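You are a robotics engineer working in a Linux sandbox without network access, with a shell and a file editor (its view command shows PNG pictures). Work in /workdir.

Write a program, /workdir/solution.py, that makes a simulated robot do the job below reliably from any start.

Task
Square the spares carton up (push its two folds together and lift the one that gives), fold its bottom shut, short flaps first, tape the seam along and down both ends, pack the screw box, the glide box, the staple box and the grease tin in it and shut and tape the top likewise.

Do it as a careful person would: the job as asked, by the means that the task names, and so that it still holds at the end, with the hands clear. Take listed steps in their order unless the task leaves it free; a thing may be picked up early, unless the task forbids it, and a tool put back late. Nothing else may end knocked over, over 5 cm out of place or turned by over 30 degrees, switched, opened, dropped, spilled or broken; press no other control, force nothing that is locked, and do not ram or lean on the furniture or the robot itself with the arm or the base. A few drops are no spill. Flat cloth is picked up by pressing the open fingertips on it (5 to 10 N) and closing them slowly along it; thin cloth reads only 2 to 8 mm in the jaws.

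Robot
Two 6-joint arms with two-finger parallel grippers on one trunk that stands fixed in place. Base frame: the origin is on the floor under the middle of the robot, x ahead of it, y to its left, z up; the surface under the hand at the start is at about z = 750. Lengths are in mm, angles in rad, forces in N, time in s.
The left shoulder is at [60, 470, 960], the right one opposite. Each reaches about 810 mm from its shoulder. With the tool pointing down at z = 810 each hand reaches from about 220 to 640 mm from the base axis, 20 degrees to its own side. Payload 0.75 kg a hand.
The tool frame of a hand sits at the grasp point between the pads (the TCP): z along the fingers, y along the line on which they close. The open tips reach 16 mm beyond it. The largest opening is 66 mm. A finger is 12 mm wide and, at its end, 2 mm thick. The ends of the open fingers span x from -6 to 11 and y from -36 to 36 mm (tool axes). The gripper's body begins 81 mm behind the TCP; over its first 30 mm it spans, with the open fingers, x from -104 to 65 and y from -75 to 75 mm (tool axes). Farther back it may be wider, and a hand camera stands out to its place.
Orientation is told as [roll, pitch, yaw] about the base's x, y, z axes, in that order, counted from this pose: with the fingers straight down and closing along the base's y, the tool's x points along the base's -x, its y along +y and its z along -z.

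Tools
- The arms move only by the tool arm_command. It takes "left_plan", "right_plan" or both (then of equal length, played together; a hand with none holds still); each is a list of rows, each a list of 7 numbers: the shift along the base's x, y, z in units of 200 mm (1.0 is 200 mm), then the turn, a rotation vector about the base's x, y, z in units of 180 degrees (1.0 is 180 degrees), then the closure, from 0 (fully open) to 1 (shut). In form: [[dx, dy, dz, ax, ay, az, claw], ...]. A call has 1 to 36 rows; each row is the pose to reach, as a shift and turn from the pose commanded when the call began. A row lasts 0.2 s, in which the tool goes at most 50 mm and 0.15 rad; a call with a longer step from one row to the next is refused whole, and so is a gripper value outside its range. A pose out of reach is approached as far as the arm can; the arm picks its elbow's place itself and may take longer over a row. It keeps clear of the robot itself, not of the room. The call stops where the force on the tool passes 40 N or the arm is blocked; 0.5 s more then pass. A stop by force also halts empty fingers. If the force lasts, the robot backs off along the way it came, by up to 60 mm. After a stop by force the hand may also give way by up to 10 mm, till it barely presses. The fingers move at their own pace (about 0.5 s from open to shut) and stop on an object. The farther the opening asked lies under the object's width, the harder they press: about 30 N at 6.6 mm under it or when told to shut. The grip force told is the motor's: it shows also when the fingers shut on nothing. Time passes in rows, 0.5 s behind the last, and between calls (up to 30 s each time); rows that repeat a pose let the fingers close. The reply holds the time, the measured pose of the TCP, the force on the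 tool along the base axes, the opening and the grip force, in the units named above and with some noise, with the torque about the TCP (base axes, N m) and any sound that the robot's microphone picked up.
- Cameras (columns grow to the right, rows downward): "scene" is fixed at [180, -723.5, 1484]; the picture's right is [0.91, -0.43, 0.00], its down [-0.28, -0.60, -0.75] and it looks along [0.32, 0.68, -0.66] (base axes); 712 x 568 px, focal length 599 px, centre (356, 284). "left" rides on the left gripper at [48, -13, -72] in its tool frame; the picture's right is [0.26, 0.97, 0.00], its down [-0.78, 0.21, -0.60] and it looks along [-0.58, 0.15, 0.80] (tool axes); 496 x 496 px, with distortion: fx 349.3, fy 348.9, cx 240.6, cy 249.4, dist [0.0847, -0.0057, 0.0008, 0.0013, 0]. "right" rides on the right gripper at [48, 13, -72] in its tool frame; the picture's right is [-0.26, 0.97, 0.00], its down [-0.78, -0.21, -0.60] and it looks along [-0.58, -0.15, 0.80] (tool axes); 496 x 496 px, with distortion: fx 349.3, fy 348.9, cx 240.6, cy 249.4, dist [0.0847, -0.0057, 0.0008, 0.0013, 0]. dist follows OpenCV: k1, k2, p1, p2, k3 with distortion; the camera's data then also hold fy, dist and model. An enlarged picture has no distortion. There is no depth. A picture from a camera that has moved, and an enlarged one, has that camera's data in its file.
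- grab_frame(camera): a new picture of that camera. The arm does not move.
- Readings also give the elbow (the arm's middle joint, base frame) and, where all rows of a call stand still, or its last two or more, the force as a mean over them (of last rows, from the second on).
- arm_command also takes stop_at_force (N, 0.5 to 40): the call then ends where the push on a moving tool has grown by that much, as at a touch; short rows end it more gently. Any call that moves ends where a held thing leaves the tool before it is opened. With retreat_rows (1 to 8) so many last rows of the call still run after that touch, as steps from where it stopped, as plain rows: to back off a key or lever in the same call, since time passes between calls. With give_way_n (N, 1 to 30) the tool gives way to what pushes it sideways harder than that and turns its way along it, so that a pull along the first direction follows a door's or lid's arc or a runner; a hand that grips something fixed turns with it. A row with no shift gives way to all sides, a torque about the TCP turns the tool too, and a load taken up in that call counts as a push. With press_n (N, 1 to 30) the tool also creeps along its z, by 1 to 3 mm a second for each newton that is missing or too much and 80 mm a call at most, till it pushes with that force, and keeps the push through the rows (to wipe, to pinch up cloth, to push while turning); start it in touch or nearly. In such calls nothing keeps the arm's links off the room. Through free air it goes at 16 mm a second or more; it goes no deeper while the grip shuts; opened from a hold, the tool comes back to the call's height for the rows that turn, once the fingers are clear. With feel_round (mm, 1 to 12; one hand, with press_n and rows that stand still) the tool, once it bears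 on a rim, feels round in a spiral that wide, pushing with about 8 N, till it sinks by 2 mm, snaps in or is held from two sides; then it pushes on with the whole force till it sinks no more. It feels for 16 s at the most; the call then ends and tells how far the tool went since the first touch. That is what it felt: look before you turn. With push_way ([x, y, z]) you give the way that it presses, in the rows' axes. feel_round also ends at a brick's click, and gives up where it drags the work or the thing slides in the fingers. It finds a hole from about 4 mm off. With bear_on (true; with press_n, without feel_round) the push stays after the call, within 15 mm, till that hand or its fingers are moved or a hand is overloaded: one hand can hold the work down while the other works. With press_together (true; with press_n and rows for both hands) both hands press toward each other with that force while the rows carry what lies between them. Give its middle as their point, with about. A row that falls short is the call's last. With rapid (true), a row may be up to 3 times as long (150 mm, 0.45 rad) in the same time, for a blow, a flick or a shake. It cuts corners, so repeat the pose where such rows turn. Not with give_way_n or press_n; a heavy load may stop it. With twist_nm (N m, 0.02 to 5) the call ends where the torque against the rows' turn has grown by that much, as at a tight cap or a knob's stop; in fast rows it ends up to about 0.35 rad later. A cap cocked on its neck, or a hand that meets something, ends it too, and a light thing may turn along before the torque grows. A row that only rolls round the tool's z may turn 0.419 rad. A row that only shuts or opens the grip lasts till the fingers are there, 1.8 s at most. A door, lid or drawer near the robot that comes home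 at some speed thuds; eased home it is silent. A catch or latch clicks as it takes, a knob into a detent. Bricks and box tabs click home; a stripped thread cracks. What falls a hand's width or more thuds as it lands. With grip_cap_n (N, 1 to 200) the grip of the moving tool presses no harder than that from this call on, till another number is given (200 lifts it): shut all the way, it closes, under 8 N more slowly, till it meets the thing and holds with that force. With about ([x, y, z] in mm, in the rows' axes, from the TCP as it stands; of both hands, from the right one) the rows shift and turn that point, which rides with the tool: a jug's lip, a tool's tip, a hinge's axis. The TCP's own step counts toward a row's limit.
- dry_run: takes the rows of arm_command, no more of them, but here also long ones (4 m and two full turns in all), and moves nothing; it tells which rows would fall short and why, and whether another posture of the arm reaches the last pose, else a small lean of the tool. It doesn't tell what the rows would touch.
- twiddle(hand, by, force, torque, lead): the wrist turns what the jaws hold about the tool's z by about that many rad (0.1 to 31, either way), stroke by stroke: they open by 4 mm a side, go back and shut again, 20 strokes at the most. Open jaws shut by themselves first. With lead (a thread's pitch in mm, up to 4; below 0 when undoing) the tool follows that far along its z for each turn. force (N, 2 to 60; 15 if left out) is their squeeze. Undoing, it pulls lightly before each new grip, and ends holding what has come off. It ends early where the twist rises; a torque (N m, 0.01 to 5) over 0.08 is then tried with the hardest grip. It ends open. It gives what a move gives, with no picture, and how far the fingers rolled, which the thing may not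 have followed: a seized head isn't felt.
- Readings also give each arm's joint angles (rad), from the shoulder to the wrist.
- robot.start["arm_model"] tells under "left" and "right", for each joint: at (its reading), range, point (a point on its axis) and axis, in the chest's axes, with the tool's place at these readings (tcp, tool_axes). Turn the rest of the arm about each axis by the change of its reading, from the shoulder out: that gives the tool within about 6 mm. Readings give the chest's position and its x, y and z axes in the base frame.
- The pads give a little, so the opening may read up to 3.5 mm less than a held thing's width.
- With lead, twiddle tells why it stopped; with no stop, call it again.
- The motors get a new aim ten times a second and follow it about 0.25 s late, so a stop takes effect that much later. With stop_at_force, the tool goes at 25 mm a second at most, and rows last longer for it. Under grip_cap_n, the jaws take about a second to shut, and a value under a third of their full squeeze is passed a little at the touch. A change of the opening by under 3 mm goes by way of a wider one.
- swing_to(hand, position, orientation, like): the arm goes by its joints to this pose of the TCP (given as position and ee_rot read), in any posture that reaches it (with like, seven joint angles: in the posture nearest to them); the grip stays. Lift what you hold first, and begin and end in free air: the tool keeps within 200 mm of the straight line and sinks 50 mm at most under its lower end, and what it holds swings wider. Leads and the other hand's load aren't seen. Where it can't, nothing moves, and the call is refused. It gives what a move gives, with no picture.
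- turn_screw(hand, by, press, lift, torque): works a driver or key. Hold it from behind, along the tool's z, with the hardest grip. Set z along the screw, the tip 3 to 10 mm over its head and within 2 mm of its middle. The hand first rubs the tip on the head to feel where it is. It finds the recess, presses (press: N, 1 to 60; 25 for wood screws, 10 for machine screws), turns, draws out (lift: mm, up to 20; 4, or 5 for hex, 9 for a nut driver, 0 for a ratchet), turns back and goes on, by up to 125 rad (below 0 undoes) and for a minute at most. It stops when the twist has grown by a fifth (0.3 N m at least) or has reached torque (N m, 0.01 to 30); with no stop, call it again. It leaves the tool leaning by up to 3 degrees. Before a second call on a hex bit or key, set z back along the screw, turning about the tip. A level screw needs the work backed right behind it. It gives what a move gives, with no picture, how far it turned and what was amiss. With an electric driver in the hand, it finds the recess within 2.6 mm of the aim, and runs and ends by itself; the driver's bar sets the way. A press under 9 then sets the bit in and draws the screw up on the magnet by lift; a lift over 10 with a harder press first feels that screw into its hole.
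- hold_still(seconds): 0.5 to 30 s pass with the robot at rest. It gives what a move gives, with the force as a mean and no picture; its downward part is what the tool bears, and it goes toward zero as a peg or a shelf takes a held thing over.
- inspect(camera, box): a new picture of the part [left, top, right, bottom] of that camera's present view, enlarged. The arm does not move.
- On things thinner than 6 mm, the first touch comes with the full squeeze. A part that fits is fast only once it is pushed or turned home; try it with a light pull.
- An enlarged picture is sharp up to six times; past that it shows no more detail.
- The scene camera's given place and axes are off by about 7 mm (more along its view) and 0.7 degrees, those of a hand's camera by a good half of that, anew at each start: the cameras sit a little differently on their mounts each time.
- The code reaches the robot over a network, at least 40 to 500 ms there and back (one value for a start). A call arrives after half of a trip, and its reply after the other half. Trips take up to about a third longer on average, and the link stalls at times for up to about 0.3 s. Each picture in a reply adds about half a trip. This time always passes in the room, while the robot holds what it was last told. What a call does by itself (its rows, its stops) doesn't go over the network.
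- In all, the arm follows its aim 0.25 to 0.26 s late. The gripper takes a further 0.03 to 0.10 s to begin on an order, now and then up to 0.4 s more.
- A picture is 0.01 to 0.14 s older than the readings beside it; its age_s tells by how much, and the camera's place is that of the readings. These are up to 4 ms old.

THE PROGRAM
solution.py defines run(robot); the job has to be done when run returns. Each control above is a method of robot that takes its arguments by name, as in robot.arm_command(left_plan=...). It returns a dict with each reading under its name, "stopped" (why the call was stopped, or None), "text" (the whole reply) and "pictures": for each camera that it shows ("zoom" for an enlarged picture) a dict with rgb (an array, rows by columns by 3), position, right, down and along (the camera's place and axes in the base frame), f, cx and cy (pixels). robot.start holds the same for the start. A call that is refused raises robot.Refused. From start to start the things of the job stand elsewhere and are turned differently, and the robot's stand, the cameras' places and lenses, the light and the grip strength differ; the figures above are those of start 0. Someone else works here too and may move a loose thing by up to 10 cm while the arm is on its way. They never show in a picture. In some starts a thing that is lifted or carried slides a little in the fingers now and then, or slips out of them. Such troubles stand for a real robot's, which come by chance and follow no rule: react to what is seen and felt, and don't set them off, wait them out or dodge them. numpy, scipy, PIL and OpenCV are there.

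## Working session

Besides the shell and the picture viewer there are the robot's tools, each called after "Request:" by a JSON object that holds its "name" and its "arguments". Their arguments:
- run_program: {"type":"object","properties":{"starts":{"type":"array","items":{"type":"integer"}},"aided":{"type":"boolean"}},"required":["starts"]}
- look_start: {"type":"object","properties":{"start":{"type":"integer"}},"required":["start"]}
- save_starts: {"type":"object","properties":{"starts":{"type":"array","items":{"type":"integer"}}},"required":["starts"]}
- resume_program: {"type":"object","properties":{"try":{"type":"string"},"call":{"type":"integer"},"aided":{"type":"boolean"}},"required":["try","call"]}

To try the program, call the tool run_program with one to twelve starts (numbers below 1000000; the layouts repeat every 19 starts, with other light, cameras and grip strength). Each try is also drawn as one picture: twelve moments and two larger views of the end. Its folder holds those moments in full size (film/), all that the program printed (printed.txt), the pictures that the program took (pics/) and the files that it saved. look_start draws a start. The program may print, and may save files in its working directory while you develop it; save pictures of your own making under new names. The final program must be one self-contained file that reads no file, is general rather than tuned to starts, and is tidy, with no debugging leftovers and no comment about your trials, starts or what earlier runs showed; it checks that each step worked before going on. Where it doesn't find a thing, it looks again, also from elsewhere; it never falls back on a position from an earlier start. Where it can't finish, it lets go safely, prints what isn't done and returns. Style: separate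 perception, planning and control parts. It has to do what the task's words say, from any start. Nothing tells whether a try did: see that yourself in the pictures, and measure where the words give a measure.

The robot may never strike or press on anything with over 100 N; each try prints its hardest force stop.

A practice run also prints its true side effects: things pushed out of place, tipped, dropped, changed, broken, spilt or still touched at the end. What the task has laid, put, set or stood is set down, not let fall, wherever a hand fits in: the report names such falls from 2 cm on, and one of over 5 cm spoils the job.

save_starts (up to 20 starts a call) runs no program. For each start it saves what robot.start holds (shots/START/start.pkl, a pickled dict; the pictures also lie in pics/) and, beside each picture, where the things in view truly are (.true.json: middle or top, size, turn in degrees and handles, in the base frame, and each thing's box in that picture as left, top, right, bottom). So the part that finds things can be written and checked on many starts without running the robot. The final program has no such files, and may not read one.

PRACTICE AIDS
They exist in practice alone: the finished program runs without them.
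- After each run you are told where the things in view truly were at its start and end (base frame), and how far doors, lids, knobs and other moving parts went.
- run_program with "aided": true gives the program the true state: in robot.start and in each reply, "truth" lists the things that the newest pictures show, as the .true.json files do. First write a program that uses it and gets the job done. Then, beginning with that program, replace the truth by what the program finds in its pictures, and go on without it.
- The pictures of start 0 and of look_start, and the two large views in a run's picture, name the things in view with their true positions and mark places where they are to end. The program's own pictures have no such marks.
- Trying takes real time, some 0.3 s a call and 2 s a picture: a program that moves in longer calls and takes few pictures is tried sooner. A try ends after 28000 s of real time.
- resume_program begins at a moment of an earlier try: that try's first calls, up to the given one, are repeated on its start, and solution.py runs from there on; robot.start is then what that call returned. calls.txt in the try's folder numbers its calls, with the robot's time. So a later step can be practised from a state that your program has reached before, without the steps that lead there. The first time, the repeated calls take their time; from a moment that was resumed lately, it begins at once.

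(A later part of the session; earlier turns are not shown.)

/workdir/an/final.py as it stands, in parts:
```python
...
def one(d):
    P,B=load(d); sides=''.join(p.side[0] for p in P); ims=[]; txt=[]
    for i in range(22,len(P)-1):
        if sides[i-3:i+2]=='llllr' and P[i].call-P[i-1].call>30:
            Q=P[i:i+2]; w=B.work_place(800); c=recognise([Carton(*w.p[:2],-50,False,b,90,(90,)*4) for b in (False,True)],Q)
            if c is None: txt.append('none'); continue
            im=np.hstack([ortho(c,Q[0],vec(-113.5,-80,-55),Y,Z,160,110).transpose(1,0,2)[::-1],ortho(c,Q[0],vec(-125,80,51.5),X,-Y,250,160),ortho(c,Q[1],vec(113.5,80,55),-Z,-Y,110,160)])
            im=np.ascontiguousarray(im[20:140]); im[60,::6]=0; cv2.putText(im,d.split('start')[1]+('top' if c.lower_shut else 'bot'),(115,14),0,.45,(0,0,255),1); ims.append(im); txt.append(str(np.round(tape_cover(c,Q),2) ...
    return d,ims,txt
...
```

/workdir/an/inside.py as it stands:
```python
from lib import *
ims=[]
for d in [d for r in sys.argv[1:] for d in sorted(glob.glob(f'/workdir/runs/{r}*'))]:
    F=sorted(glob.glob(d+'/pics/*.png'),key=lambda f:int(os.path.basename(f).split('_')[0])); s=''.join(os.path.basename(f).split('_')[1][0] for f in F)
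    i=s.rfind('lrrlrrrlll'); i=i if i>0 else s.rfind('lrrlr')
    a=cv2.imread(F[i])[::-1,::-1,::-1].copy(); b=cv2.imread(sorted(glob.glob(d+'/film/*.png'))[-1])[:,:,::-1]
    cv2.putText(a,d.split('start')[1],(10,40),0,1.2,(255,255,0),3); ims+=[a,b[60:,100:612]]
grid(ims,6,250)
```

Request:
{"name": "run_program", "arguments": {"starts": [133,134,135,136,137,138,139,140,141,142,143,144]}}

```text
start 133: the program ran to its end; ended at 1124 s after 573 calls; force stops 0; side effects: none; picture: runs/102_start133/film.png
truly, at the start (base frame, mm): spares carton middle [442.0, -150.0, 752.0], turned -101.0 degrees; screw box middle [449.0, 157.0, 771.0], turned 64.0 degrees; spares carton inside top [401.0, -142.0, 828.0], turned -101.0 degrees; glide box middle [397.0, 285.0, 781.0], turned 64.0 degrees; staple box middle [488.0, 240.0, 768.0], turned 64.0 degrees; grease tin middle [356.0, 203.0, 774.0], turned 64.0 degrees; picking tray middle [423.0, 221.0, 757.0], turned 64.0 degrees; spares carton left bottom flap middle [368.0, -100.0, 758.0], turned to 0.0 degrees (shut 90.0, open 0.0); spares carton front bottom flap middle [357.0, -133.0, 752.0], turned to 0.0 degrees (shut 90.0, open 0.0); spares carton left wall middle [449.0, -115.0, 758.0], turned to 2.0 degrees (shut 90.0, open 0.0); spares carton back bottom flap middle [329.0, -280.0, 761.0], turned to 0.0 degrees (shut 90.0, open 0.0); spares carton right bottom flap middle [326.0, -316.0, 754.0], turned to -0.0 degrees (shut 90.0, open 0.0); spares carton back wall middle [413.0, -297.0, 761.0], turned to 178.0 degrees (shut 90.0, open 0.0); cross-head screwdriver middle [666.0, 150.0, 764.0], turned -95.0 degrees; screw middle [636.0, -26.0, 821.0], turned -90.0 degrees; spares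 carton left top flap middle [530.0, -131.0, 758.0], turned to 0.0 degrees (shut 90.0, open 0.0)
truly, at the end (base frame, mm): spares carton middle [445.0, -107.0, 800.0], turned -56.0 degrees; spares carton right top flap middle [424.0, -215.0, 844.0], turned to 90.1 degrees (shut 90.0, open 0.0); spares carton back top flap middle [354.0, -178.0, 848.0], turned to 90.1 degrees (shut 90.0, open 0.0); spares carton front top flap middle [414.0, -129.0, 848.0], turned to 90.3 degrees (shut 90.0, open 0.0)
truly, parts that move: spares carton left bottom flap turns from 90 (shut) to 0 (open) degrees: 0 at the start, 0 to 157.2 on the way, 89.7 at the end; spares carton front bottom flap turns from 90 (shut) to 0 (open) degrees: 0 at the start, 0 to 90.3 on the way, 90 at the end; spares carton left wall turns from 90 (shut) to 0 (open) degrees: 2 at the start, 2 to 135 on the way, 87.5 at the end; spares carton back bottom flap turns from 90 (shut) to 0 (open) degrees: 0 at the start, 0 to 90.3 on the way, 90 at the end; spares carton right bottom flap turns from 90 (shut) to 0 (open) degrees: -0 at the start, -0 to 159.5 on the way, 89.7 at the end; spares carton back wall turns from 90 (shut) to 0 (open) degrees: 178 at the start, 45 to 178 on the way, 92.5 at the end; spares carton left top flap turns from 90 (shut) to 0 (open) degrees: 0 at the start, 0 to 92.1 on the way, 90 at the end; spares carton back top flap turns from 90 (shut) to 0 (open) degrees: 0 at the start, -41 to 90.3 on the way, 90.1 at the end
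The carton is packed, shut and taped.

start 134: the program ran to its end; ended at 1443 s after 655 calls; force stops 0; side effects: none; picture: runs/102_start134/film.png
truly, at the start (base frame, mm): spares carton middle [430.0, -150.0, 752.0], turned -90.0 degrees; screw box middle [361.0, 214.0, 771.0], turned -26.0 degrees; spares carton inside top [387.0, -150.0, 828.0], turned -90.0 degrees; glide box middle [489.0, 268.0, 781.0], turned -26.0 degrees; staple box middle [445.0, 176.0, 768.0], turned -26.0 degrees; grease tin middle [406.0, 308.0, 774.0], turned -26.0 degrees; spares carton left bottom flap middle [347.0, -115.0, 758.0], turned to 0.0 degrees (shut 90.0, open 0.0); spares carton front bottom flap middle [343.0, -150.0, 752.0], turned to 0.0 degrees (shut 90.0, open 0.0); spares carton left wall middle [430.0, -115.0, 758.0], turned to 2.0 degrees (shut 90.0, open 0.0); picking tray middle [425.0, 241.0, 757.0], turned -26.0 degrees; spares carton back bottom flap middle [343.0, -300.0, 761.0], turned to 0.0 degrees (shut 90.0, open 0.0); spares carton left top flap middle [512.0, -115.0, 758.0], turned to 0.0 degrees (shut 90.0, open 0.0); spares carton back wall middle [430.0, -300.0, 761.0], turned to 178.0 degrees (shut 90.0, open 0.0); spares carton right bottom flap middle [347.0, -335.0, 754.0], turned to -0.0 degrees (shut 90.0, open 0.0); spares carton front top flap middle [516.0, -150.0, 752.0], turned to 0.0 degrees (shut 90.0, open 0.0); spares carton right wall middle [430.0, -335.0, 754.0], turned to 2.0 degrees (shut 90.0, open 0.0)
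truly, at the end (base frame, mm): spares carton middle [446.0, -101.0, 800.0], turned -55.0 degrees; spares carton right top flap middle [427.0, -209.0, 843.0], turned to 91.1 degrees (shut 90.0, open 0.0); spares carton back top flap middle [355.0, -173.0, 848.0], turned to 89.9 degrees (shut 90.0, open 0.0); spares carton front top flap middle [415.0, -123.0, 848.0], turned to 90.3 degrees (shut 90.0, open 0.0)
truly, parts that move: spares carton left bottom flap turns from 90 (shut) to 0 (open) degrees: 0 at the start, 0 to 162.4 on the way, 89.7 at the end; spares carton front bottom flap turns from 90 (shut) to 0 (open) degrees: 0 at the start, -0.4 to 90.4 on the way, 90 at the end; spares carton left wall turns from 90 (shut) to 0 (open) degrees: 2 at the start, 2 to 135 on the way, 87.5 at the end; spares carton back bottom flap turns from 90 (shut) to 0 (open) degrees: 0 at the start, -1 to 90.4 on the way, 90 at the end; spares carton left top flap turns from 90 (shut) to 0 (open) degrees: 0 at the start, 0 to 92.1 on the way, 90 at the end; spares carton back wall turns from 90 (shut) to 0 (open) degrees: 178 at the start, 45 to 178 on the way, 92.5 at the end; spares carton right bottom flap turns from 90 (shut) to 0 (open) degrees: -0 at the start, -0 to 161.3 on the way, 89.7 at the end; spares carton front top flap turns from 90 (shut) to 0 (open) degrees: 0 at the start, -44.8 to 90.3 on the way, 90.3 at the end
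Trouble on try 1 to pack the glide box: stopped in row 7 (left hand): the held thing left the tool; the commanded pose is now the measured one
The carton is packed, shut and taped.

start 135: the program ran to its end; ended at 1197 s after 573 calls; force stops 0; side effects: none; picture: runs/102_start135/film.png
truly, at the start (base frame, mm): screw box middle [327.0, 243.0, 771.0], turned -12.0 degrees; spares carton inside top [298.0, 28.0, 828.0], turned -91.0 degrees; glide box middle [438.0, 326.0, 781.0], turned -12.0 degrees; staple box middle [417.0, 226.0, 768.0], turned -12.0 degrees; grease tin middle [348.0, 345.0, 774.0], turned -12.0 degrees; spares carton back wall middle [337.0, -123.0, 761.0], turned to 178.0 degrees (shut 90.0, open 0.0); spares carton back top flap middle [424.0, -125.0, 761.0], turned to 0.0 degrees (shut 90.0, open 0.0); spares carton left wall middle [341.0, 62.0, 758.0], turned to 2.0 degrees (shut 90.0, open 0.0); spares carton back bottom flap middle [251.0, -121.0, 761.0], turned to 0.0 degrees (shut 90.0, open 0.0); spares carton front top flap middle [427.0, 25.0, 752.0], turned to 0.0 degrees (shut 90.0, open 0.0); spares carton right wall middle [337.0, -158.0, 754.0], turned to 2.0 degrees (shut 90.0, open 0.0); spares carton front bottom flap middle [254.0, 29.0, 752.0], turned to 0.0 degrees (shut 90.0, open 0.0); spares carton left top flap middle [424.0, 60.0, 758.0], turned to 0.0 degrees (shut 90.0, open 0.0); spares carton left bottom flap middle [259.0, 64.0, 758.0], turned to 0.0 degrees (shut 90.0, open 0.0); spares carton right top flap middle [419.0, -160.0, 754.0], turned to -0.0 degrees (shut 90.0, open 0.0); picking tray middle [382.0, 284.0, 757.0], turned -12.0 degrees
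truly, at the end (base frame, mm): spares carton middle [386.0, -104.0, 800.0], turned -55.0 degrees; spares carton right top flap middle [366.0, -212.0, 844.0], turned to 90.1 degrees (shut 90.0, open 0.0); spares carton front top flap middle [354.0, -126.0, 848.0], turned to 90.3 degrees (shut 90.0, open 0.0); spares carton back top flap middle [295.0, -176.0, 848.0], turned to 90.1 degrees (shut 90.0, open 0.0)
truly, parts that move: spares carton back wall turns from 90 (shut) to 0 (open) degrees: 178 at the start, 45 to 178 on the way, 92.5 at the end; spares carton back top flap turns from 90 (shut) to 0 (open) degrees: 0 at the start, -42 to 90.3 on the way, 90.1 at the end; spares carton left wall turns from 90 (shut) to 0 (open) degrees: 2 at the start, 2 to 135 on the way, 87.5 at the end; spares carton back bottom flap turns from 90 (shut) to 0 (open) degrees: 0 at the start, 0 to 90.3 on the way, 90 at the end; spares carton front top flap turns from 90 (shut) to 0 (open) degrees: 0 at the start, -36.9 to 90.3 on the way, 90.3 at the end; spares carton right wall turns from 90 (shut) to 0 (open) degrees: 2 at the start, 2 to 135 on the way, 87.5 at the end; spares carton front bottom flap turns from 90 (shut) to 0 (open) degrees: 0 at the start, -0.5 to 90.3 on the way, 90 at the end; spares carton left top flap turns from 90 (shut) to 0 (open) degrees: 0 at the start, 0 to 92.1 on the way, 90 at the end
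The carton is packed, shut and taped.

start 136: the program ran to its end; ended at 1276 s after 569 calls; force stops 0; side effects: none; picture: runs/102_start136/film.png
truly, at the start (base frame, mm): spares carton middle [350.0, -94.0, 752.0], turned -89.0 degrees; screw box middle [411.0, 369.0, 771.0], turned -161.0 degrees; spares carton inside top [308.0, -95.0, 828.0], turned -89.0 degrees; glide box middle [358.0, 240.0, 781.0], turned -161.0 degrees; staple box middle [324.0, 336.0, 768.0], turned -161.0 degrees; grease tin middle [445.0, 270.0, 774.0], turned -161.0 degrees; spares carton left wall middle [349.0, -59.0, 758.0], turned to 2.0 degrees (shut 90.0, open 0.0); spares carton left bottom flap middle [267.0, -61.0, 758.0], turned to 0.0 degrees (shut 90.0, open 0.0); spares carton left top flap middle [431.0, -57.0, 758.0], turned to 0.0 degrees (shut 90.0, open 0.0); spares carton front bottom flap middle [264.0, -96.0, 752.0], turned to 0.0 degrees (shut 90.0, open 0.0); spares carton front top flap middle [436.0, -92.0, 752.0], turned to 0.0 degrees (shut 90.0, open 0.0); spares carton back wall middle [354.0, -244.0, 761.0], turned to 178.0 degrees (shut 90.0, open 0.0); spares carton back bottom flap middle [268.0, -246.0, 761.0], turned to 0.0 degrees (shut 90.0, open 0.0); spares carton back top flap middle [440.0, -242.0, 761.0], turned to 0.0 degrees (shut 90.0, open 0.0); spares carton right wall middle [355.0, -279.0, 754.0], turned to 2.0 degrees (shut 90.0, open 0.0); spares carton right top flap middle [437.0, -277.0, 754.0], turned to -0.0 degrees (shut 90.0, open 0.0)
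truly, at the end (base frame, mm): spares carton middle [386.0, -101.0, 800.0], turned -54.0 degrees; spares carton right top flap middle [368.0, -209.0, 844.0], turned to 90.3 degrees (shut 90.0, open 0.0)
truly, parts that move: spares carton left wall turns from 90 (shut) to 0 (open) degrees: 2 at the start, 2 to 135 on the way, 87.5 at the end; spares carton left bottom flap turns from 90 (shut) to 0 (open) degrees: 0 at the start, 0 to 158.4 on the way, 89.7 at the end; spares carton left top flap turns from 90 (shut) to 0 (open) degrees: 0 at the start, 0 to 92.1 on the way, 90 at the end; spares carton front bottom flap turns from 90 (shut) to 0 (open) degrees: 0 at the start, 0 to 90.3 on the way, 90 at the end; spares carton front top flap turns from 90 (shut) to 0 (open) degrees: 0 at the start, -37.9 to 90.4 on the way, 90.3 at the end; spares carton back wall turns from 90 (shut) to 0 (open) degrees: 178 at the start, 45 to 178 on the way, 92.5 at the end; spares carton back bottom flap turns from 90 (shut) to 0 (open) degrees: 0 at the start, 0 to 90.3 on the way, 90 at the end; spares carton back top flap turns from 90 (shut) to 0 (open) degrees: 0 at the start, -40.7 to 90.3 on the way, 90.2 at the end
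The carton is packed, shut and taped.

start 137: the program ran to its end; ended at 1142 s after 574 calls; force stops 0; side effects: none; picture: runs/102_start137/film.png
truly, at the start (base frame, mm): spares carton middle [407.0, -150.0, 752.0], turned -100.0 degrees; screw box middle [355.0, 193.0, 771.0], turned -11.0 degrees; spares carton inside top [365.0, -143.0, 828.0], turned -100.0 degrees; glide box middle [465.0, 278.0, 781.0], turned -11.0 degrees; staple box middle [446.0, 178.0, 768.0], turned -11.0 degrees; grease tin middle [375.0, 296.0, 774.0], turned -11.0 degrees; picking tray middle [410.0, 236.0, 757.0], turned -11.0 degrees; spares carton left bottom flap middle [332.0, -101.0, 758.0], turned to 0.0 degrees (shut 90.0, open 0.0); spares carton front bottom flap middle [322.0, -135.0, 752.0], turned to 0.0 degrees (shut 90.0, open 0.0); spares carton left wall middle [413.0, -116.0, 758.0], turned to 2.0 degrees (shut 90.0, open 0.0); spares carton back bottom flap middle [295.0, -282.0, 761.0], turned to 0.0 degrees (shut 90.0, open 0.0); spares carton left top flap middle [494.0, -131.0, 758.0], turned to 0.0 degrees (shut 90.0, open 0.0); spares carton back wall middle [379.0, -298.0, 761.0], turned to 178.0 degrees (shut 90.0, open 0.0); spares carton right bottom flap middle [292.0, -317.0, 754.0], turned to -0.0 degrees (shut 90.0, open 0.0); spares carton front top flap middle [492.0, -166.0, 752.0], turned to 0.0 degrees (shut 90.0, open 0.0); cross-head screwdriver middle [666.0, 150.0, 764.0], turned -95.0 degrees
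truly, at the end (base frame, mm): spares carton middle [423.0, -100.0, 800.0], turned -54.0 degrees; spares carton right top flap middle [405.0, -209.0, 844.0], turned to 90.1 degrees (shut 90.0, open 0.0); spares carton back top flap middle [334.0, -173.0, 848.0], turned to 90.1 degrees (shut 90.0, open 0.0); spares carton front top flap middle [392.0, -123.0, 848.0], turned to 90.3 degrees (shut 90.0, open 0.0)
truly, parts that move: spares carton left bottom flap turns from 90 (shut) to 0 (open) degrees: 0 at the start, 0 to 156.2 on the way, 89.7 at the end; spares carton front bottom flap turns from 90 (shut) to 0 (open) degrees: 0 at the start, 0 to 90.3 on the way, 90 at the end; spares carton left wall turns from 90 (shut) to 0 (open) degrees: 2 at the start, 2 to 135 on the way, 87.4 at the end; spares carton back bottom flap turns from 90 (shut) to 0 (open) degrees: 0 at the start, 0 to 90.3 on the way, 90 at the end; spares carton left top flap turns from 90 (shut) to 0 (open) degrees: 0 at the start, 0 to 92.1 on the way, 90 at the end; spares carton back wall turns from 90 (shut) to 0 (open) degrees: 178 at the start, 45 to 178 on the way, 92.6 at the end; spares carton right bottom flap turns from 90 (shut) to 0 (open) degrees: -0 at the start, -0 to 158.1 on the way, 89.7 at the end; spares carton front top flap turns from 90 (shut) to 0 (open) degrees: 0 at the start, -38.8 to 90.3 on the way, 90.3 at the end
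The carton is packed, shut and taped.

start 138: the program ran to its end; ended at 1294 s after 658 calls; force stops 0; side effects: none; picture: runs/102_start138/film.png
truly, at the start (base frame, mm): spares carton middle [445.0, -66.0, 752.0], turned -93.0 degrees; screw box middle [484.0, 350.0, 771.0], turned -180.0 degrees; spares carton inside top [403.0, -64.0, 828.0], turned -93.0 degrees; glide box middle [393.0, 246.0, 781.0], turned -180.0 degrees; staple box middle [392.0, 348.0, 768.0], turned -180.0 degrees; grease tin middle [485.0, 246.0, 774.0], turned -180.0 degrees; picking tray middle [439.0, 298.0, 757.0], turned -180.0 degrees; spares carton left bottom flap middle [364.0, -26.0, 758.0], turned to 0.0 degrees (shut 90.0, open 0.0); spares carton front bottom flap middle [359.0, -61.0, 752.0], turned to 0.0 degrees (shut 90.0, open 0.0); spares carton back bottom flap middle [351.0, -211.0, 761.0], turned to 0.0 degrees (shut 90.0, open 0.0); cross-head screwdriver middle [666.0, 250.0, 764.0], turned -95.0 degrees; spares carton left wall middle [447.0, -31.0, 758.0], turned to 2.0 degrees (shut 90.0, open 0.0); spares carton back wall middle [437.0, -215.0, 761.0], turned to 178.0 degrees (shut 90.0, open 0.0); screw middle [741.0, 264.0, 766.0], turned 93.0 degrees; spares carton left top flap middle [529.0, -35.0, 758.0], turned to 0.0 degrees (shut 90.0, open 0.0); screw middle [740.0, 219.0, 769.0], turned -159.0 degrees
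truly, at the end (base frame, mm): spares carton middle [448.0, -104.0, 800.0], turned -55.0 degrees; spares carton back top flap middle [357.0, -175.0, 848.0], turned to 90.1 degrees (shut 90.0, open 0.0); spares carton front top flap middle [417.0, -126.0, 848.0], turned to 90.3 degrees (shut 90.0, open 0.0)
truly, parts that move: spares carton left bottom flap turns from 90 (shut) to 0 (open) degrees: 0 at the start, 0 to 157.8 on the way, 89.7 at the end; spares carton front bottom flap turns from 90 (shut) to 0 (open) degrees: 0 at the start, -1.4 to 90.3 on the way, 90 at the end; spares carton back bottom flap turns from 90 (shut) to 0 (open) degrees: 0 at the start, -1.8 to 90.3 on the way, 90 at the end; spares carton left wall turns from 90 (shut) to 0 (open) degrees: 2 at the start, 2 to 135 on the way, 87.5 at the end; spares carton back wall turns from 90 (shut) to 0 (open) degrees: 178 at the start, 45 to 178 on the way, 92.5 at the end; spares carton left top flap turns from 90 (shut) to 0 (open) degrees: 0 at the start, 0 to 92 on the way, 90 at the end; spares carton back top flap turns from 90 (shut) to 0 (open) degrees: 0 at the start, -41.3 to 90.3 on the way, 90.1 at the end; spares carton front top flap turns from 90 (shut) to 0 (open) degrees: 0 at the start, -37.3 to 90.3 on the way, 90.3 at the end
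Trouble on try 1 to pack the screw box: stopped in row 4 (left hand): the held thing left the tool; the commanded pose is now the measured one
Trouble on try 2 to pack the screw box: stopped in row 4 (left hand): the held thing left the tool; the commanded pose is now the measured one
Trouble on try 1 to pack the staple box: stopped in row 4 (left hand): the held thing left the tool; the commanded pose is now the measured one
Trouble on try 1 to pack the grease tin: stopped in row 4 (left hand): the held thing left the tool; the commanded pose is now the measured one
The carton is packed, shut and taped.

start 139: the program ran to its end; ended at 1273 s after 578 calls; force stops 0; side effects: none; picture: runs/102_start139/film.png
truly, at the start (base frame, mm): spares carton middle [429.0, -200.0, 752.0], turned -90.0 degrees; screw box middle [475.0, 156.0, 771.0], turned 166.0 degrees; spares carton inside top [387.0, -200.0, 828.0], turned -90.0 degrees; glide box middle [361.0, 78.0, 781.0], turned 166.0 degrees; staple box middle [386.0, 177.0, 768.0], turned 166.0 degrees; grease tin middle [450.0, 55.0, 774.0], turned 166.0 degrees; spares carton left wall middle [429.0, -165.0, 758.0], turned to 2.0 degrees (shut 90.0, open 0.0); spares carton left bottom flap middle [347.0, -165.0, 758.0], turned to 0.0 degrees (shut 90.0, open 0.0); spares carton front bottom flap middle [343.0, -200.0, 752.0], turned to 0.0 degrees (shut 90.0, open 0.0); spares carton left top flap middle [512.0, -165.0, 758.0], turned to 0.0 degrees (shut 90.0, open 0.0); spares carton front top flap middle [516.0, -200.0, 752.0], turned to 0.0 degrees (shut 90.0, open 0.0); spares carton back wall middle [429.0, -350.0, 761.0], turned to 178.0 degrees (shut 90.0, open 0.0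); picking tray middle [418.0, 117.0, 757.0], turned 166.0 degrees; spares carton back bottom flap middle [343.0, -350.0, 761.0], turned to 0.0 degrees (shut 90.0, open 0.0); spares carton back top flap middle [516.0, -350.0, 761.0], turned to 0.0 degrees (shut 90.0, open 0.0); spares carton right wall middle [429.0, -385.0, 754.0], turned to 2.0 degrees (shut 90.0, open 0.0)
truly, at the end (base frame, mm): spares carton middle [442.0, -107.0, 800.0], turned -55.0 degrees; spares carton right top flap middle [423.0, -214.0, 844.0], turned to 90.1 degrees (shut 90.0, open 0.0); spares carton back top flap middle [351.0, -178.0, 848.0], turned to 90.1 degrees (shut 90.0, open 0.0); spares carton front top flap middle [411.0, -129.0, 848.0], turned to 90.3 degrees (shut 90.0, open 0.0)
truly, parts that move: spares carton left wall turns from 90 (shut) to 0 (open) degrees: 2 at the start, 2 to 135 on the way, 88.1 at the end; spares carton left bottom flap turns from 90 (shut) to 0 (open) degrees: 0 at the start, 0 to 158.2 on the way, 89.7 at the end; spares carton front bottom flap turns from 90 (shut) to 0 (open) degrees: 0 at the start, 0 to 90.3 on the way, 90 at the end; spares carton left top flap turns from 90 (shut) to 0 (open) degrees: 0 at the start, 0 to 92.1 on the way, 90 at the end; spares carton front top flap turns from 90 (shut) to 0 (open) degrees: 0 at the start, -40.3 to 90.3 on the way, 90.3 at the end; spares carton back wall turns from 90 (shut) to 0 (open) degrees: 178 at the start, 45 to 178 on the way, 91.9 at the end; spares carton back bottom flap turns from 90 (shut) to 0 (open) degrees: 0 at the start, 0 to 90.3 on the way, 90 at the end; spares carton back top flap turns from 90 (shut) to 0 (open) degrees: 0 at the start, -41.1 to 90.3 on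 the way, 90.1 at the end
The carton is packed, shut and taped.

start 140: the program ran to its end; ended at 1110 s after 579 calls; force stops 0; side effects: none; picture: runs/102_start140/film.png
truly, at the start (base frame, mm): spares carton middle [389.0, -217.0, 752.0], turned -97.0 degrees; screw box middle [350.0, 132.0, 771.0], turned 9.0 degrees; spares carton inside top [348.0, -211.0, 828.0], turned -97.0 degrees; glide box middle [426.0, 248.0, 781.0], turned 9.0 degrees; staple box middle [441.0, 147.0, 768.0], turned 9.0 degrees; grease tin middle [335.0, 235.0, 774.0], turned 9.0 degrees; picking tray middle [388.0, 190.0, 757.0], turned 9.0 degrees; spares carton left bottom flap middle [312.0, -171.0, 758.0], turned to 0.0 degrees (shut 90.0, open 0.0); spares carton left wall middle [394.0, -182.0, 758.0], turned to 2.0 degrees (shut 90.0, open 0.0); spares carton front bottom flap middle [304.0, -206.0, 752.0], turned to 0.0 degrees (shut 90.0, open 0.0); spares carton left top flap middle [476.0, -193.0, 758.0], turned to 0.0 degrees (shut 90.0, open 0.0); spares carton front top flap middle [475.0, -228.0, 752.0], turned to 0.0 degrees (shut 90.0, open 0.0); spares carton back bottom flap middle [285.0, -354.0, 761.0], turned to 0.0 degrees (shut 90.0, open 0.0); spares carton back wall middle [370.0, -365.0, 761.0], turned to 178.0 degrees (shut 90.0, open 0.0); screw middle [586.0, -76.0, 821.0], turned -90.0 degrees; cross-head screwdriver middle [616.0, 100.0, 764.0], turned -95.0 degrees
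truly, at the end (base frame, mm): spares carton middle [407.0, -103.0, 800.0], turned -55.0 degrees; spares carton front top flap middle [375.0, -125.0, 848.0], turned to 90.3 degrees (shut 90.0, open 0.0); spares carton back top flap middle [316.0, -175.0, 848.0], turned to 90.1 degrees (shut 90.0, open 0.0)
truly, parts that move: spares carton left bottom flap turns from 90 (shut) to 0 (open) degrees: 0 at the start, 0 to 156.3 on the way, 89.7 at the end; spares carton left wall turns from 90 (shut) to 0 (open) degrees: 2 at the start, 2 to 135 on the way, 87.4 at the end; spares carton front bottom flap turns from 90 (shut) to 0 (open) degrees: 0 at the start, 0 to 90.3 on the way, 90 at the end; spares carton left top flap turns from 90 (shut) to 0 (open) degrees: 0 at the start, 0 to 92.1 on the way, 90 at the end; spares carton front top flap turns from 90 (shut) to 0 (open) degrees: 0 at the start, -41.7 to 90.3 on the way, 90.3 at the end; spares carton back bottom flap turns from 90 (shut) to 0 (open) degrees: 0 at the start, 0 to 90.3 on the way, 90 at the end; spares carton back wall turns from 90 (shut) to 0 (open) degrees: 178 at the start, 45 to 178 on the way, 92.6 at the end; spares carton back top flap turns from 90 (shut) to 0 (open) degrees: 0 at the start, -43.4 to 90.3 on the way, 90.1 at the end
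The carton is packed, shut and taped.

start 141: the program ran to its end; ended at 1110 s after 573 calls; force stops 0; side effects: none; picture: runs/102_start141/film.png
truly, at the start (base frame, mm): spares carton middle [393.0, -140.0, 752.0], turned -91.0 degrees; screw box middle [427.0, 107.0, 771.0], turned 98.0 degrees; spares carton inside top [351.0, -140.0, 828.0], turned -91.0 degrees; glide box middle [311.0, 182.0, 781.0], turned 98.0 degrees; staple box middle [412.0, 197.0, 768.0], turned 98.0 degrees; grease tin middle [325.0, 91.0, 774.0], turned 98.0 degrees; spares carton back wall middle [390.0, -290.0, 761.0], turned to 178.0 degrees (shut 90.0, open 0.0); spares carton back bottom flap middle [304.0, -289.0, 761.0], turned to 0.0 degrees (shut 90.0, open 0.0); spares carton front bottom flap middle [306.0, -139.0, 752.0], turned to 0.0 degrees (shut 90.0, open 0.0); spares carton right wall middle [390.0, -326.0, 754.0], turned to 2.0 degrees (shut 90.0, open 0.0); spares carton right bottom flap middle [307.0, -324.0, 754.0], turned to -0.0 degrees (shut 90.0, open 0.0); spares carton left wall middle [393.0, -105.0, 758.0], turned to 2.0 degrees (shut 90.0, open 0.0); spares carton left bottom flap middle [311.0, -104.0, 758.0], turned to 0.0 degrees (shut 90.0, open 0.0); spares carton back top flap middle [476.0, -292.0, 761.0], turned to 0.0 degrees (shut 90.0, open 0.0); spares carton front top flap middle [479.0, -142.0, 752.0], turned to 0.0 degrees (shut 90.0, open 0.0); spares carton right top flap middle [472.0, -327.0, 754.0], turned to -0.0 degrees (shut 90.0, open 0.0)
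truly, at the end (base frame, mm): spares carton middle [410.0, -102.0, 800.0], turned -54.0 degrees; spares carton right top flap middle [392.0, -210.0, 844.0], turned to 90.1 degrees (shut 90.0, open 0.0); spares carton front top flap middle [379.0, -125.0, 848.0], turned to 90.3 degrees (shut 90.0, open 0.0); spares carton back top flap middle [320.0, -175.0, 848.0], turned to 90.1 degrees (shut 90.0, open 0.0)
truly, parts that move: spares carton back wall turns from 90 (shut) to 0 (open) degrees: 178 at the start, 45 to 178 on the way, 92.5 at the end; spares carton back bottom flap turns from 90 (shut) to 0 (open) degrees: 0 at the start, 0 to 90.3 on the way, 90 at the end; spares carton front bottom flap turns from 90 (shut) to 0 (open) degrees: 0 at the start, 0 to 90.3 on the way, 90 at the end; spares carton right wall turns from 90 (shut) to 0 (open) degrees: 2 at the start, 2 to 135 on the way, 87.5 at the end; spares carton right bottom flap turns from 90 (shut) to 0 (open) degrees: -0 at the start, -0 to 159 on the way, 89.7 at the end; spares carton left wall turns from 90 (shut) to 0 (open) degrees: 2 at the start, 2 to 135 on the way, 87.5 at the end; spares carton left bottom flap turns from 90 (shut) to 0 (open) degrees: 0 at the start, 0 to 157.6 on the way, 89.7 at the end; spares carton back top flap turns from 90 (shut) to 0 (open) degrees: 0 at the start, -41.9 to 90.3 on the way, 90.1 at the end
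The carton is packed, shut and taped.

start 142: the program ran to its end; ended at 1185 s after 623 calls; force stops 0; side effects: none; picture: runs/102_start142/film.png
truly, at the start (base frame, mm): spares carton middle [329.0, 0.0, 752.0], turned -90.0 degrees; screw box middle [355.0, 338.0, 771.0], turned 88.0 degrees; spares carton inside top [287.0, 0.0, 828.0], turned -90.0 degrees; glide box middle [254.0, 434.0, 781.0], turned 88.0 degrees; staple box middle [356.0, 430.0, 768.0], turned 88.0 degrees; grease tin middle [251.0, 342.0, 774.0], turned 88.0 degrees; spares carton left wall middle [330.0, 35.0, 758.0], turned to 2.0 degrees (shut 90.0, open 0.0); spares carton left top flap middle [412.0, 35.0, 758.0], turned to 0.0 degrees (shut 90.0, open 0.0); spares carton front top flap middle [416.0, 0.0, 752.0], turned to 0.0 degrees (shut 90.0, open 0.0); spares carton left bottom flap middle [247.0, 35.0, 758.0], turned to 0.0 degrees (shut 90.0, open 0.0); spares carton front bottom flap middle [243.0, 0.0, 752.0], turned to 0.0 degrees (shut 90.0, open 0.0); spares carton back wall middle [329.0, -150.0, 761.0], turned to 178.0 degrees (shut 90.0, open 0.0); spares carton back top flap middle [416.0, -150.0, 761.0], turned to 0.0 degrees (shut 90.0, open 0.0); spares carton back bottom flap middle [243.0, -150.0, 761.0], turned to 0.0 degrees (shut 90.0, open 0.0); picking tray middle [304.0, 386.0, 757.0], turned 88.0 degrees; carton leaflet middle [670.0, -110.0, 963.0], turned -90.0 degrees
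truly, at the end (base frame, mm): spares carton middle [382.0, -100.0, 800.0], turned -54.0 degrees
truly, parts that move: spares carton left wall turns from 90 (shut) to 0 (open) degrees: 2 at the start, 2 to 135 on the way, 87.5 at the end; spares carton left top flap turns from 90 (shut) to 0 (open) degrees: 0 at the start, 0 to 92 on the way, 90 at the end; spares carton front top flap turns from 90 (shut) to 0 (open) degrees: 0 at the start, -40.8 to 90.3 on the way, 90.3 at the end; spares carton left bottom flap turns from 90 (shut) to 0 (open) degrees: 0 at the start, 0 to 156.6 on the way, 89.7 at the end; spares carton front bottom flap turns from 90 (shut) to 0 (open) degrees: 0 at the start, 0 to 90.3 on the way, 90 at the end; spares carton back wall turns from 90 (shut) to 0 (open) degrees: 178 at the start, 45 to 178 on the way, 92.5 at the end; spares carton back top flap turns from 90 (shut) to 0 (open) degrees: 0 at the start, -39.5 to 90.3 on the way, 90.1 at the end; spares carton back bottom flap turns from 90 (shut) to 0 (open) degrees: 0 at the start, 0 to 90.4 on the way, 90 at the end
Trouble on try 1 to square the carton up: the fold has not given
Trouble on try 2 to square the carton up: the fold has not given
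The carton is packed, shut and taped.

start 143: the program ran to its end; ended at 1170 s after 574 calls; force stops 0; side effects: none; picture: runs/102_start143/film.png
truly, at the start (base frame, mm): spares carton middle [336.0, -64.0, 752.0], turned -93.0 degrees; screw box middle [300.0, 219.0, 771.0], turned 19.0 degrees; glide box middle [353.0, 348.0, 781.0], turned 19.0 degrees; staple box middle [386.0, 251.0, 768.0], turned 19.0 degrees; grease tin middle [266.0, 318.0, 774.0], turned 19.0 degrees; spares carton left wall middle [338.0, -29.0, 758.0], turned to 2.0 degrees (shut 90.0, open 0.0); spares carton left top flap middle [420.0, -33.0, 758.0], turned to 0.0 degrees (shut 90.0, open 0.0); spares carton front top flap middle [422.0, -69.0, 752.0], turned to 0.0 degrees (shut 90.0, open 0.0); spares carton left bottom flap middle [255.0, -24.0, 758.0], turned to 0.0 degrees (shut 90.0, open 0.0); spares carton front bottom flap middle [250.0, -59.0, 752.0], turned to 0.0 degrees (shut 90.0, open 0.0); spares carton back wall middle [328.0, -214.0, 761.0], turned to 178.0 degrees (shut 90.0, open 0.0); spares carton back top flap middle [414.0, -218.0, 761.0], turned to 0.0 degrees (shut 90.0, open 0.0); spares carton back bottom flap middle [242.0, -209.0, 761.0], turned to 0.0 degrees (shut 90.0, open 0.0); screw middle [536.0, 74.0, 821.0], turned -90.0 degrees; spares carton right wall middle [326.0, -249.0, 754.0], turned to 2.0 degrees (shut 90.0, open 0.0); spares carton right top flap middle [408.0, -253.0, 754.0], turned to -0.0 degrees (shut 90.0, open 0.0)
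truly, at the end (base frame, mm): spares carton middle [386.0, -101.0, 800.0], turned -55.0 degrees; carton leaflet middle [670.0, -160.0, 963.0], turned -90.0 degrees; spares carton right top flap middle [367.0, -209.0, 844.0], turned to 90.1 degrees (shut 90.0, open 0.0); spares carton front top flap middle [355.0, -123.0, 848.0], turned to 90.3 degrees (shut 90.0, open 0.0)
truly, parts that move: spares carton left wall turns from 90 (shut) to 0 (open) degrees: 2 at the start, 2 to 135 on the way, 87.5 at the end; spares carton left top flap turns from 90 (shut) to 0 (open) degrees: 0 at the start, 0 to 92.1 on the way, 90 at the end; spares carton front top flap turns from 90 (shut) to 0 (open) degrees: 0 at the start, -43.5 to 90.3 on the way, 90.3 at the end; spares carton left bottom flap turns from 90 (shut) to 0 (open) degrees: 0 at the start, 0 to 160.4 on the way, 89.7 at the end; spares carton front bottom flap turns from 90 (shut) to 0 (open) degrees: 0 at the start, 0 to 90.3 on the way, 90 at the end; spares carton back wall turns from 90 (shut) to 0 (open) degrees: 178 at the start, 45 to 178 on the way, 92.5 at the end; spares carton back top flap turns from 90 (shut) to 0 (open) degrees: 0 at the start, -42.2 to 90.3 on the way, 90.2 at the end; spares carton back bottom flap turns from 90 (shut) to 0 (open) degrees: 0 at the start, 0 to 90.3 on the way, 90 at the end
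The carton is packed, shut and taped.

start 144: the program ran to its end; ended at 1160 s after 575 calls; force stops 0; side effects: none; picture: runs/102_start144/film.png
truly, at the start (base frame, mm): spares carton middle [370.0, -106.0, 752.0], turned -92.0 degrees; screw box middle [384.0, 136.0, 771.0], turned 96.0 degrees; spares carton inside top [328.0, -105.0, 828.0], turned -92.0 degrees; glide box middle [270.0, 216.0, 781.0], turned 96.0 degrees; staple box middle [372.0, 227.0, 768.0], turned 96.0 degrees; grease tin middle [280.0, 125.0, 774.0], turned 96.0 degrees; picking tray middle [327.0, 176.0, 757.0], turned 96.0 degrees; spares carton left bottom flap middle [289.0, -69.0, 758.0], turned to 0.0 degrees (shut 90.0, open 0.0); spares carton front bottom flap middle [284.0, -104.0, 752.0], turned to 0.0 degrees (shut 90.0, open 0.0); cross-head screwdriver middle [566.0, 150.0, 764.0], turned -95.0 degrees; spares carton left wall middle [371.0, -71.0, 758.0], turned to 2.0 degrees (shut 90.0, open 0.0); spares carton back bottom flap middle [280.0, -253.0, 761.0], turned to 0.0 degrees (shut 90.0, open 0.0); screw middle [536.0, -26.0, 821.0], turned -90.0 degrees; spares carton back wall middle [366.0, -256.0, 761.0], turned to 178.0 degrees (shut 90.0, open 0.0); spares carton left top flap middle [454.0, -73.0, 758.0], turned to 0.0 degrees (shut 90.0, open 0.0); screw middle [640.0, 164.0, 766.0], turned 93.0 degrees
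truly, at the end (base frame, mm): spares carton middle [389.0, -103.0, 800.0], turned -55.0 degrees; carton leaflet middle [670.0, -260.0, 963.0], turned -90.0 degrees; spares carton right top flap middle [369.0, -211.0, 844.0], turned to 90.9 degrees (shut 90.0, open 0.0); spares carton front top flap middle [358.0, -125.0, 848.0], turned to 90.3 degrees (shut 90.0, open 0.0)
truly, parts that move: spares carton left bottom flap turns from 90 (shut) to 0 (open) degrees: 0 at the start, 0 to 160.1 on the way, 89.7 at the end; spares carton front bottom flap turns from 90 (shut) to 0 (open) degrees: 0 at the start, 0 to 90.3 on the way, 90 at the end; spares carton left wall turns from 90 (shut) to 0 (open) degrees: 2 at the start, 2 to 135 on the way, 87.5 at the end; spares carton back bottom flap turns from 90 (shut) to 0 (open) degrees: 0 at the start, 0 to 90.3 on the way, 90 at the end; spares carton back wall turns from 90 (shut) to 0 (open) degrees: 178 at the start, 45 to 178 on the way, 92.5 at the end; spares carton left top flap turns from 90 (shut) to 0 (open) degrees: 0 at the start, 0 to 92.1 on the way, 90 at the end; spares carton back top flap turns from 90 (shut) to 0 (open) degrees: 0 at the start, -41.2 to 90.3 on the way, 90.1 at the end; spares carton front top flap turns from 90 (shut) to 0 (open) degrees: 0 at the start, -38.7 to 90.3 on the way, 90.3 at the end
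The carton is packed, shut and taped.
```

```bash
cd /workdir; ls runs/086*/start.pkl shots/*/start.pkl 2>/dev/null | head -3; python3 - <<'E'
import glob,os
for d in sorted(glob.glob('/workdir/runs/102*')):
    F=sorted(glob.glob(d+'/pics/*.png'),key=lambda f:int(os.path.basename(f).split('_')[0]))
    print(d[-3:],''.join(os.path.basename(f).split('_')[1][0] for f in F))
d='/workdir/runs/102_start133'
F=sorted(glob.glob(d+'/pics/*.png'),key=lambda f:int(os.path.basename(f).split('_')[0]))
print(' '.join(os.path.basename(f)[:5] for f in F))
E
```

```text
runs/086_start52/start.pkl
runs/086_start57/start.pkl
runs/086_start59/start.pkl
133 slrlrlrlrlrlrlrlrlrlrlrlrlrlrlrlrrrllllllrrlrlrlrlrllrrrlrllrrrlrllrrrlrllrrrlrrlrrrllllllrr
134 slrlrlrlrlrlrlrlrlrlrlrlrlrlrlrlrrrllllllrrlrlrlrlrllrrrlrlllrllrrrlrllrrrlrllrrrlrrlrrrllllllrrrllllllrr
135 slrlrlrlrlrlrlrlrlrlrlrlrlrlrlrlrrrllllllrrlrlrlrlrllrrrlrllrrrlrllrrrlrlllrrrlrrlrrrllllllrr
136 slrlrlrlrlrlrlrlrlrlrlrlrlrlrlrlrrrllllllrrlrlrlrlrllrrrlrllrrrlrllrrrlrllrrrlrrlrrrllllllrlrr
137 slrlrlrlrlrlrlrlrlrlrlrlrlrlrlrlrrrllllllrrlrlrlrlrllrrrlrllrrrlrllrrrlrllrrrlrrlrrrllllllrr
138 slrlrlrlrlrlrlrlrlrlrlrlrlrlrlrlrrrllllllrrlrlrlrlrlllrlllrllrrrlrllrrrlrlllrllrrrlrlllrllrrrlrrlrrrllllllrr
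139 slrlrlrlrlrlrlrlrlrlrlrlrlrlrlrlrrrllllllrrlrlrlrlrllrrrlrllrrrlrllrrrlrllrrrlrrlrrrllllllrlrr
140 slrlrlrlrlrlrlrlrlrlrlrlrlrlrlrlrrrllllllrrlrlrlrlrllrrrlrllrrrlrllrrrlrlllrrrlrrlrrrllllllrr
141 slrlrlrlrlrlrlrlrlrlrlrlrlrlrlrlrrrllllllrrlrlrlrlrllrrrlrllrrrlrllrrrlrllrrrlrrlrrrllllllrr
142 slrlrlrlrlrlrlrlrlrlrlrlrlrlrlrlrlrlrrrllllllrrlrlrlrlrllrrrlrllrrrlrllrrrlrlllrrrlrrlrrrllllllrr
143 slrlrlrlrlrlrlrlrlrlrlrlrlrlrlrlrrrllllllrrlrlrlrlrllrrrlrllrrrlrllrrrlrllrrrlrrlrrrllllllrr
144 slrlrlrlrlrlrlrlrlrlrlrlrlrlrlrlrrrllllllrrlrlrlrlrllrrrlrllrrrlrllrrrlrllrrrlrrlrrrllllllrlrr
000_s 000_l 000_r 005_l 006_r 008_l 009_r 012_l 013_r 016_l 017_r 019_l 020_r 023_l 024_r 027_l 028_r 031_l 032_r 035_l 038_r 041_l 042_r 073_l 074_r 095_l 096_r 117_l 118_r 137_l 138_r 161_l 162_r 165_r 168_r 179_l 181_l 183_l 219_l 221_l 233_l 234_r 236_r 256_l 257_r 276_l 277_r 288_l 289_r 296_l 297_r 301_l 304_l 323_r 326_r 344_r 347_l 348_r 351_l 354_l 373_r 376_r 395_r 397_l 398_r 401_l 404_l 423_r 426_r 444_r 447_l 448_r 451_l 454_l 473_r 476_r 494_r 496_l 497_r 512_r 554_l 555_r 557_r 560_r 570_l 572_l 574_l 607_l 609_l 621_l 622_r 624_r
```

```bash
cd /workdir && sed -i "s/sides\[i-3:i+2\]=='llllr' and P\[i\].call-P\[i-1\].call>30/sides[i-5:i+2]=='llllllr' and P[i-2].call-P[i-3].call>25/" an/final.py && time ./py an/final.py 102 && cp view/a.png view/final102.png && ./py an/inside.py 102 && cp view/a.png view/inside102.png
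```

```text
102_start133 ['[1. 1. 1.]', '[1. 1. 1.]']
102_start134 ['[1. 1. 1.]', '[1.   0.06 1.  ]', '[1. 1. 1.]']
102_start135 ['[1. 1. 1.]', '[1. 1. 1.]']
102_start136 ['[1. 1. 1.]', '[1. 1. 1.]']
102_start137 ['[1. 1. 1.]', '[1. 1. 1.]']
102_start138 ['[1. 1. 1.]', '[1. 1. 1.]']
102_start139 ['[1. 1. 1.]', '[1. 1. 1.]']
102_start140 ['[1. 1. 1.]', '[1. 1. 1.]']
102_start141 ['[1. 1. 1.]', '[1. 1. 1.]']
102_start142 ['[1. 1. 1.]', '[1. 1. 1.]']
102_start143 ['[1. 1. 1.]', '[1. 1. 1.]']
102_start144 ['[0.95 1.   1.  ]', '[1. 1. 1.]']
real	2m2.792s
user	3m51.563s
sys	0m7.725s
```

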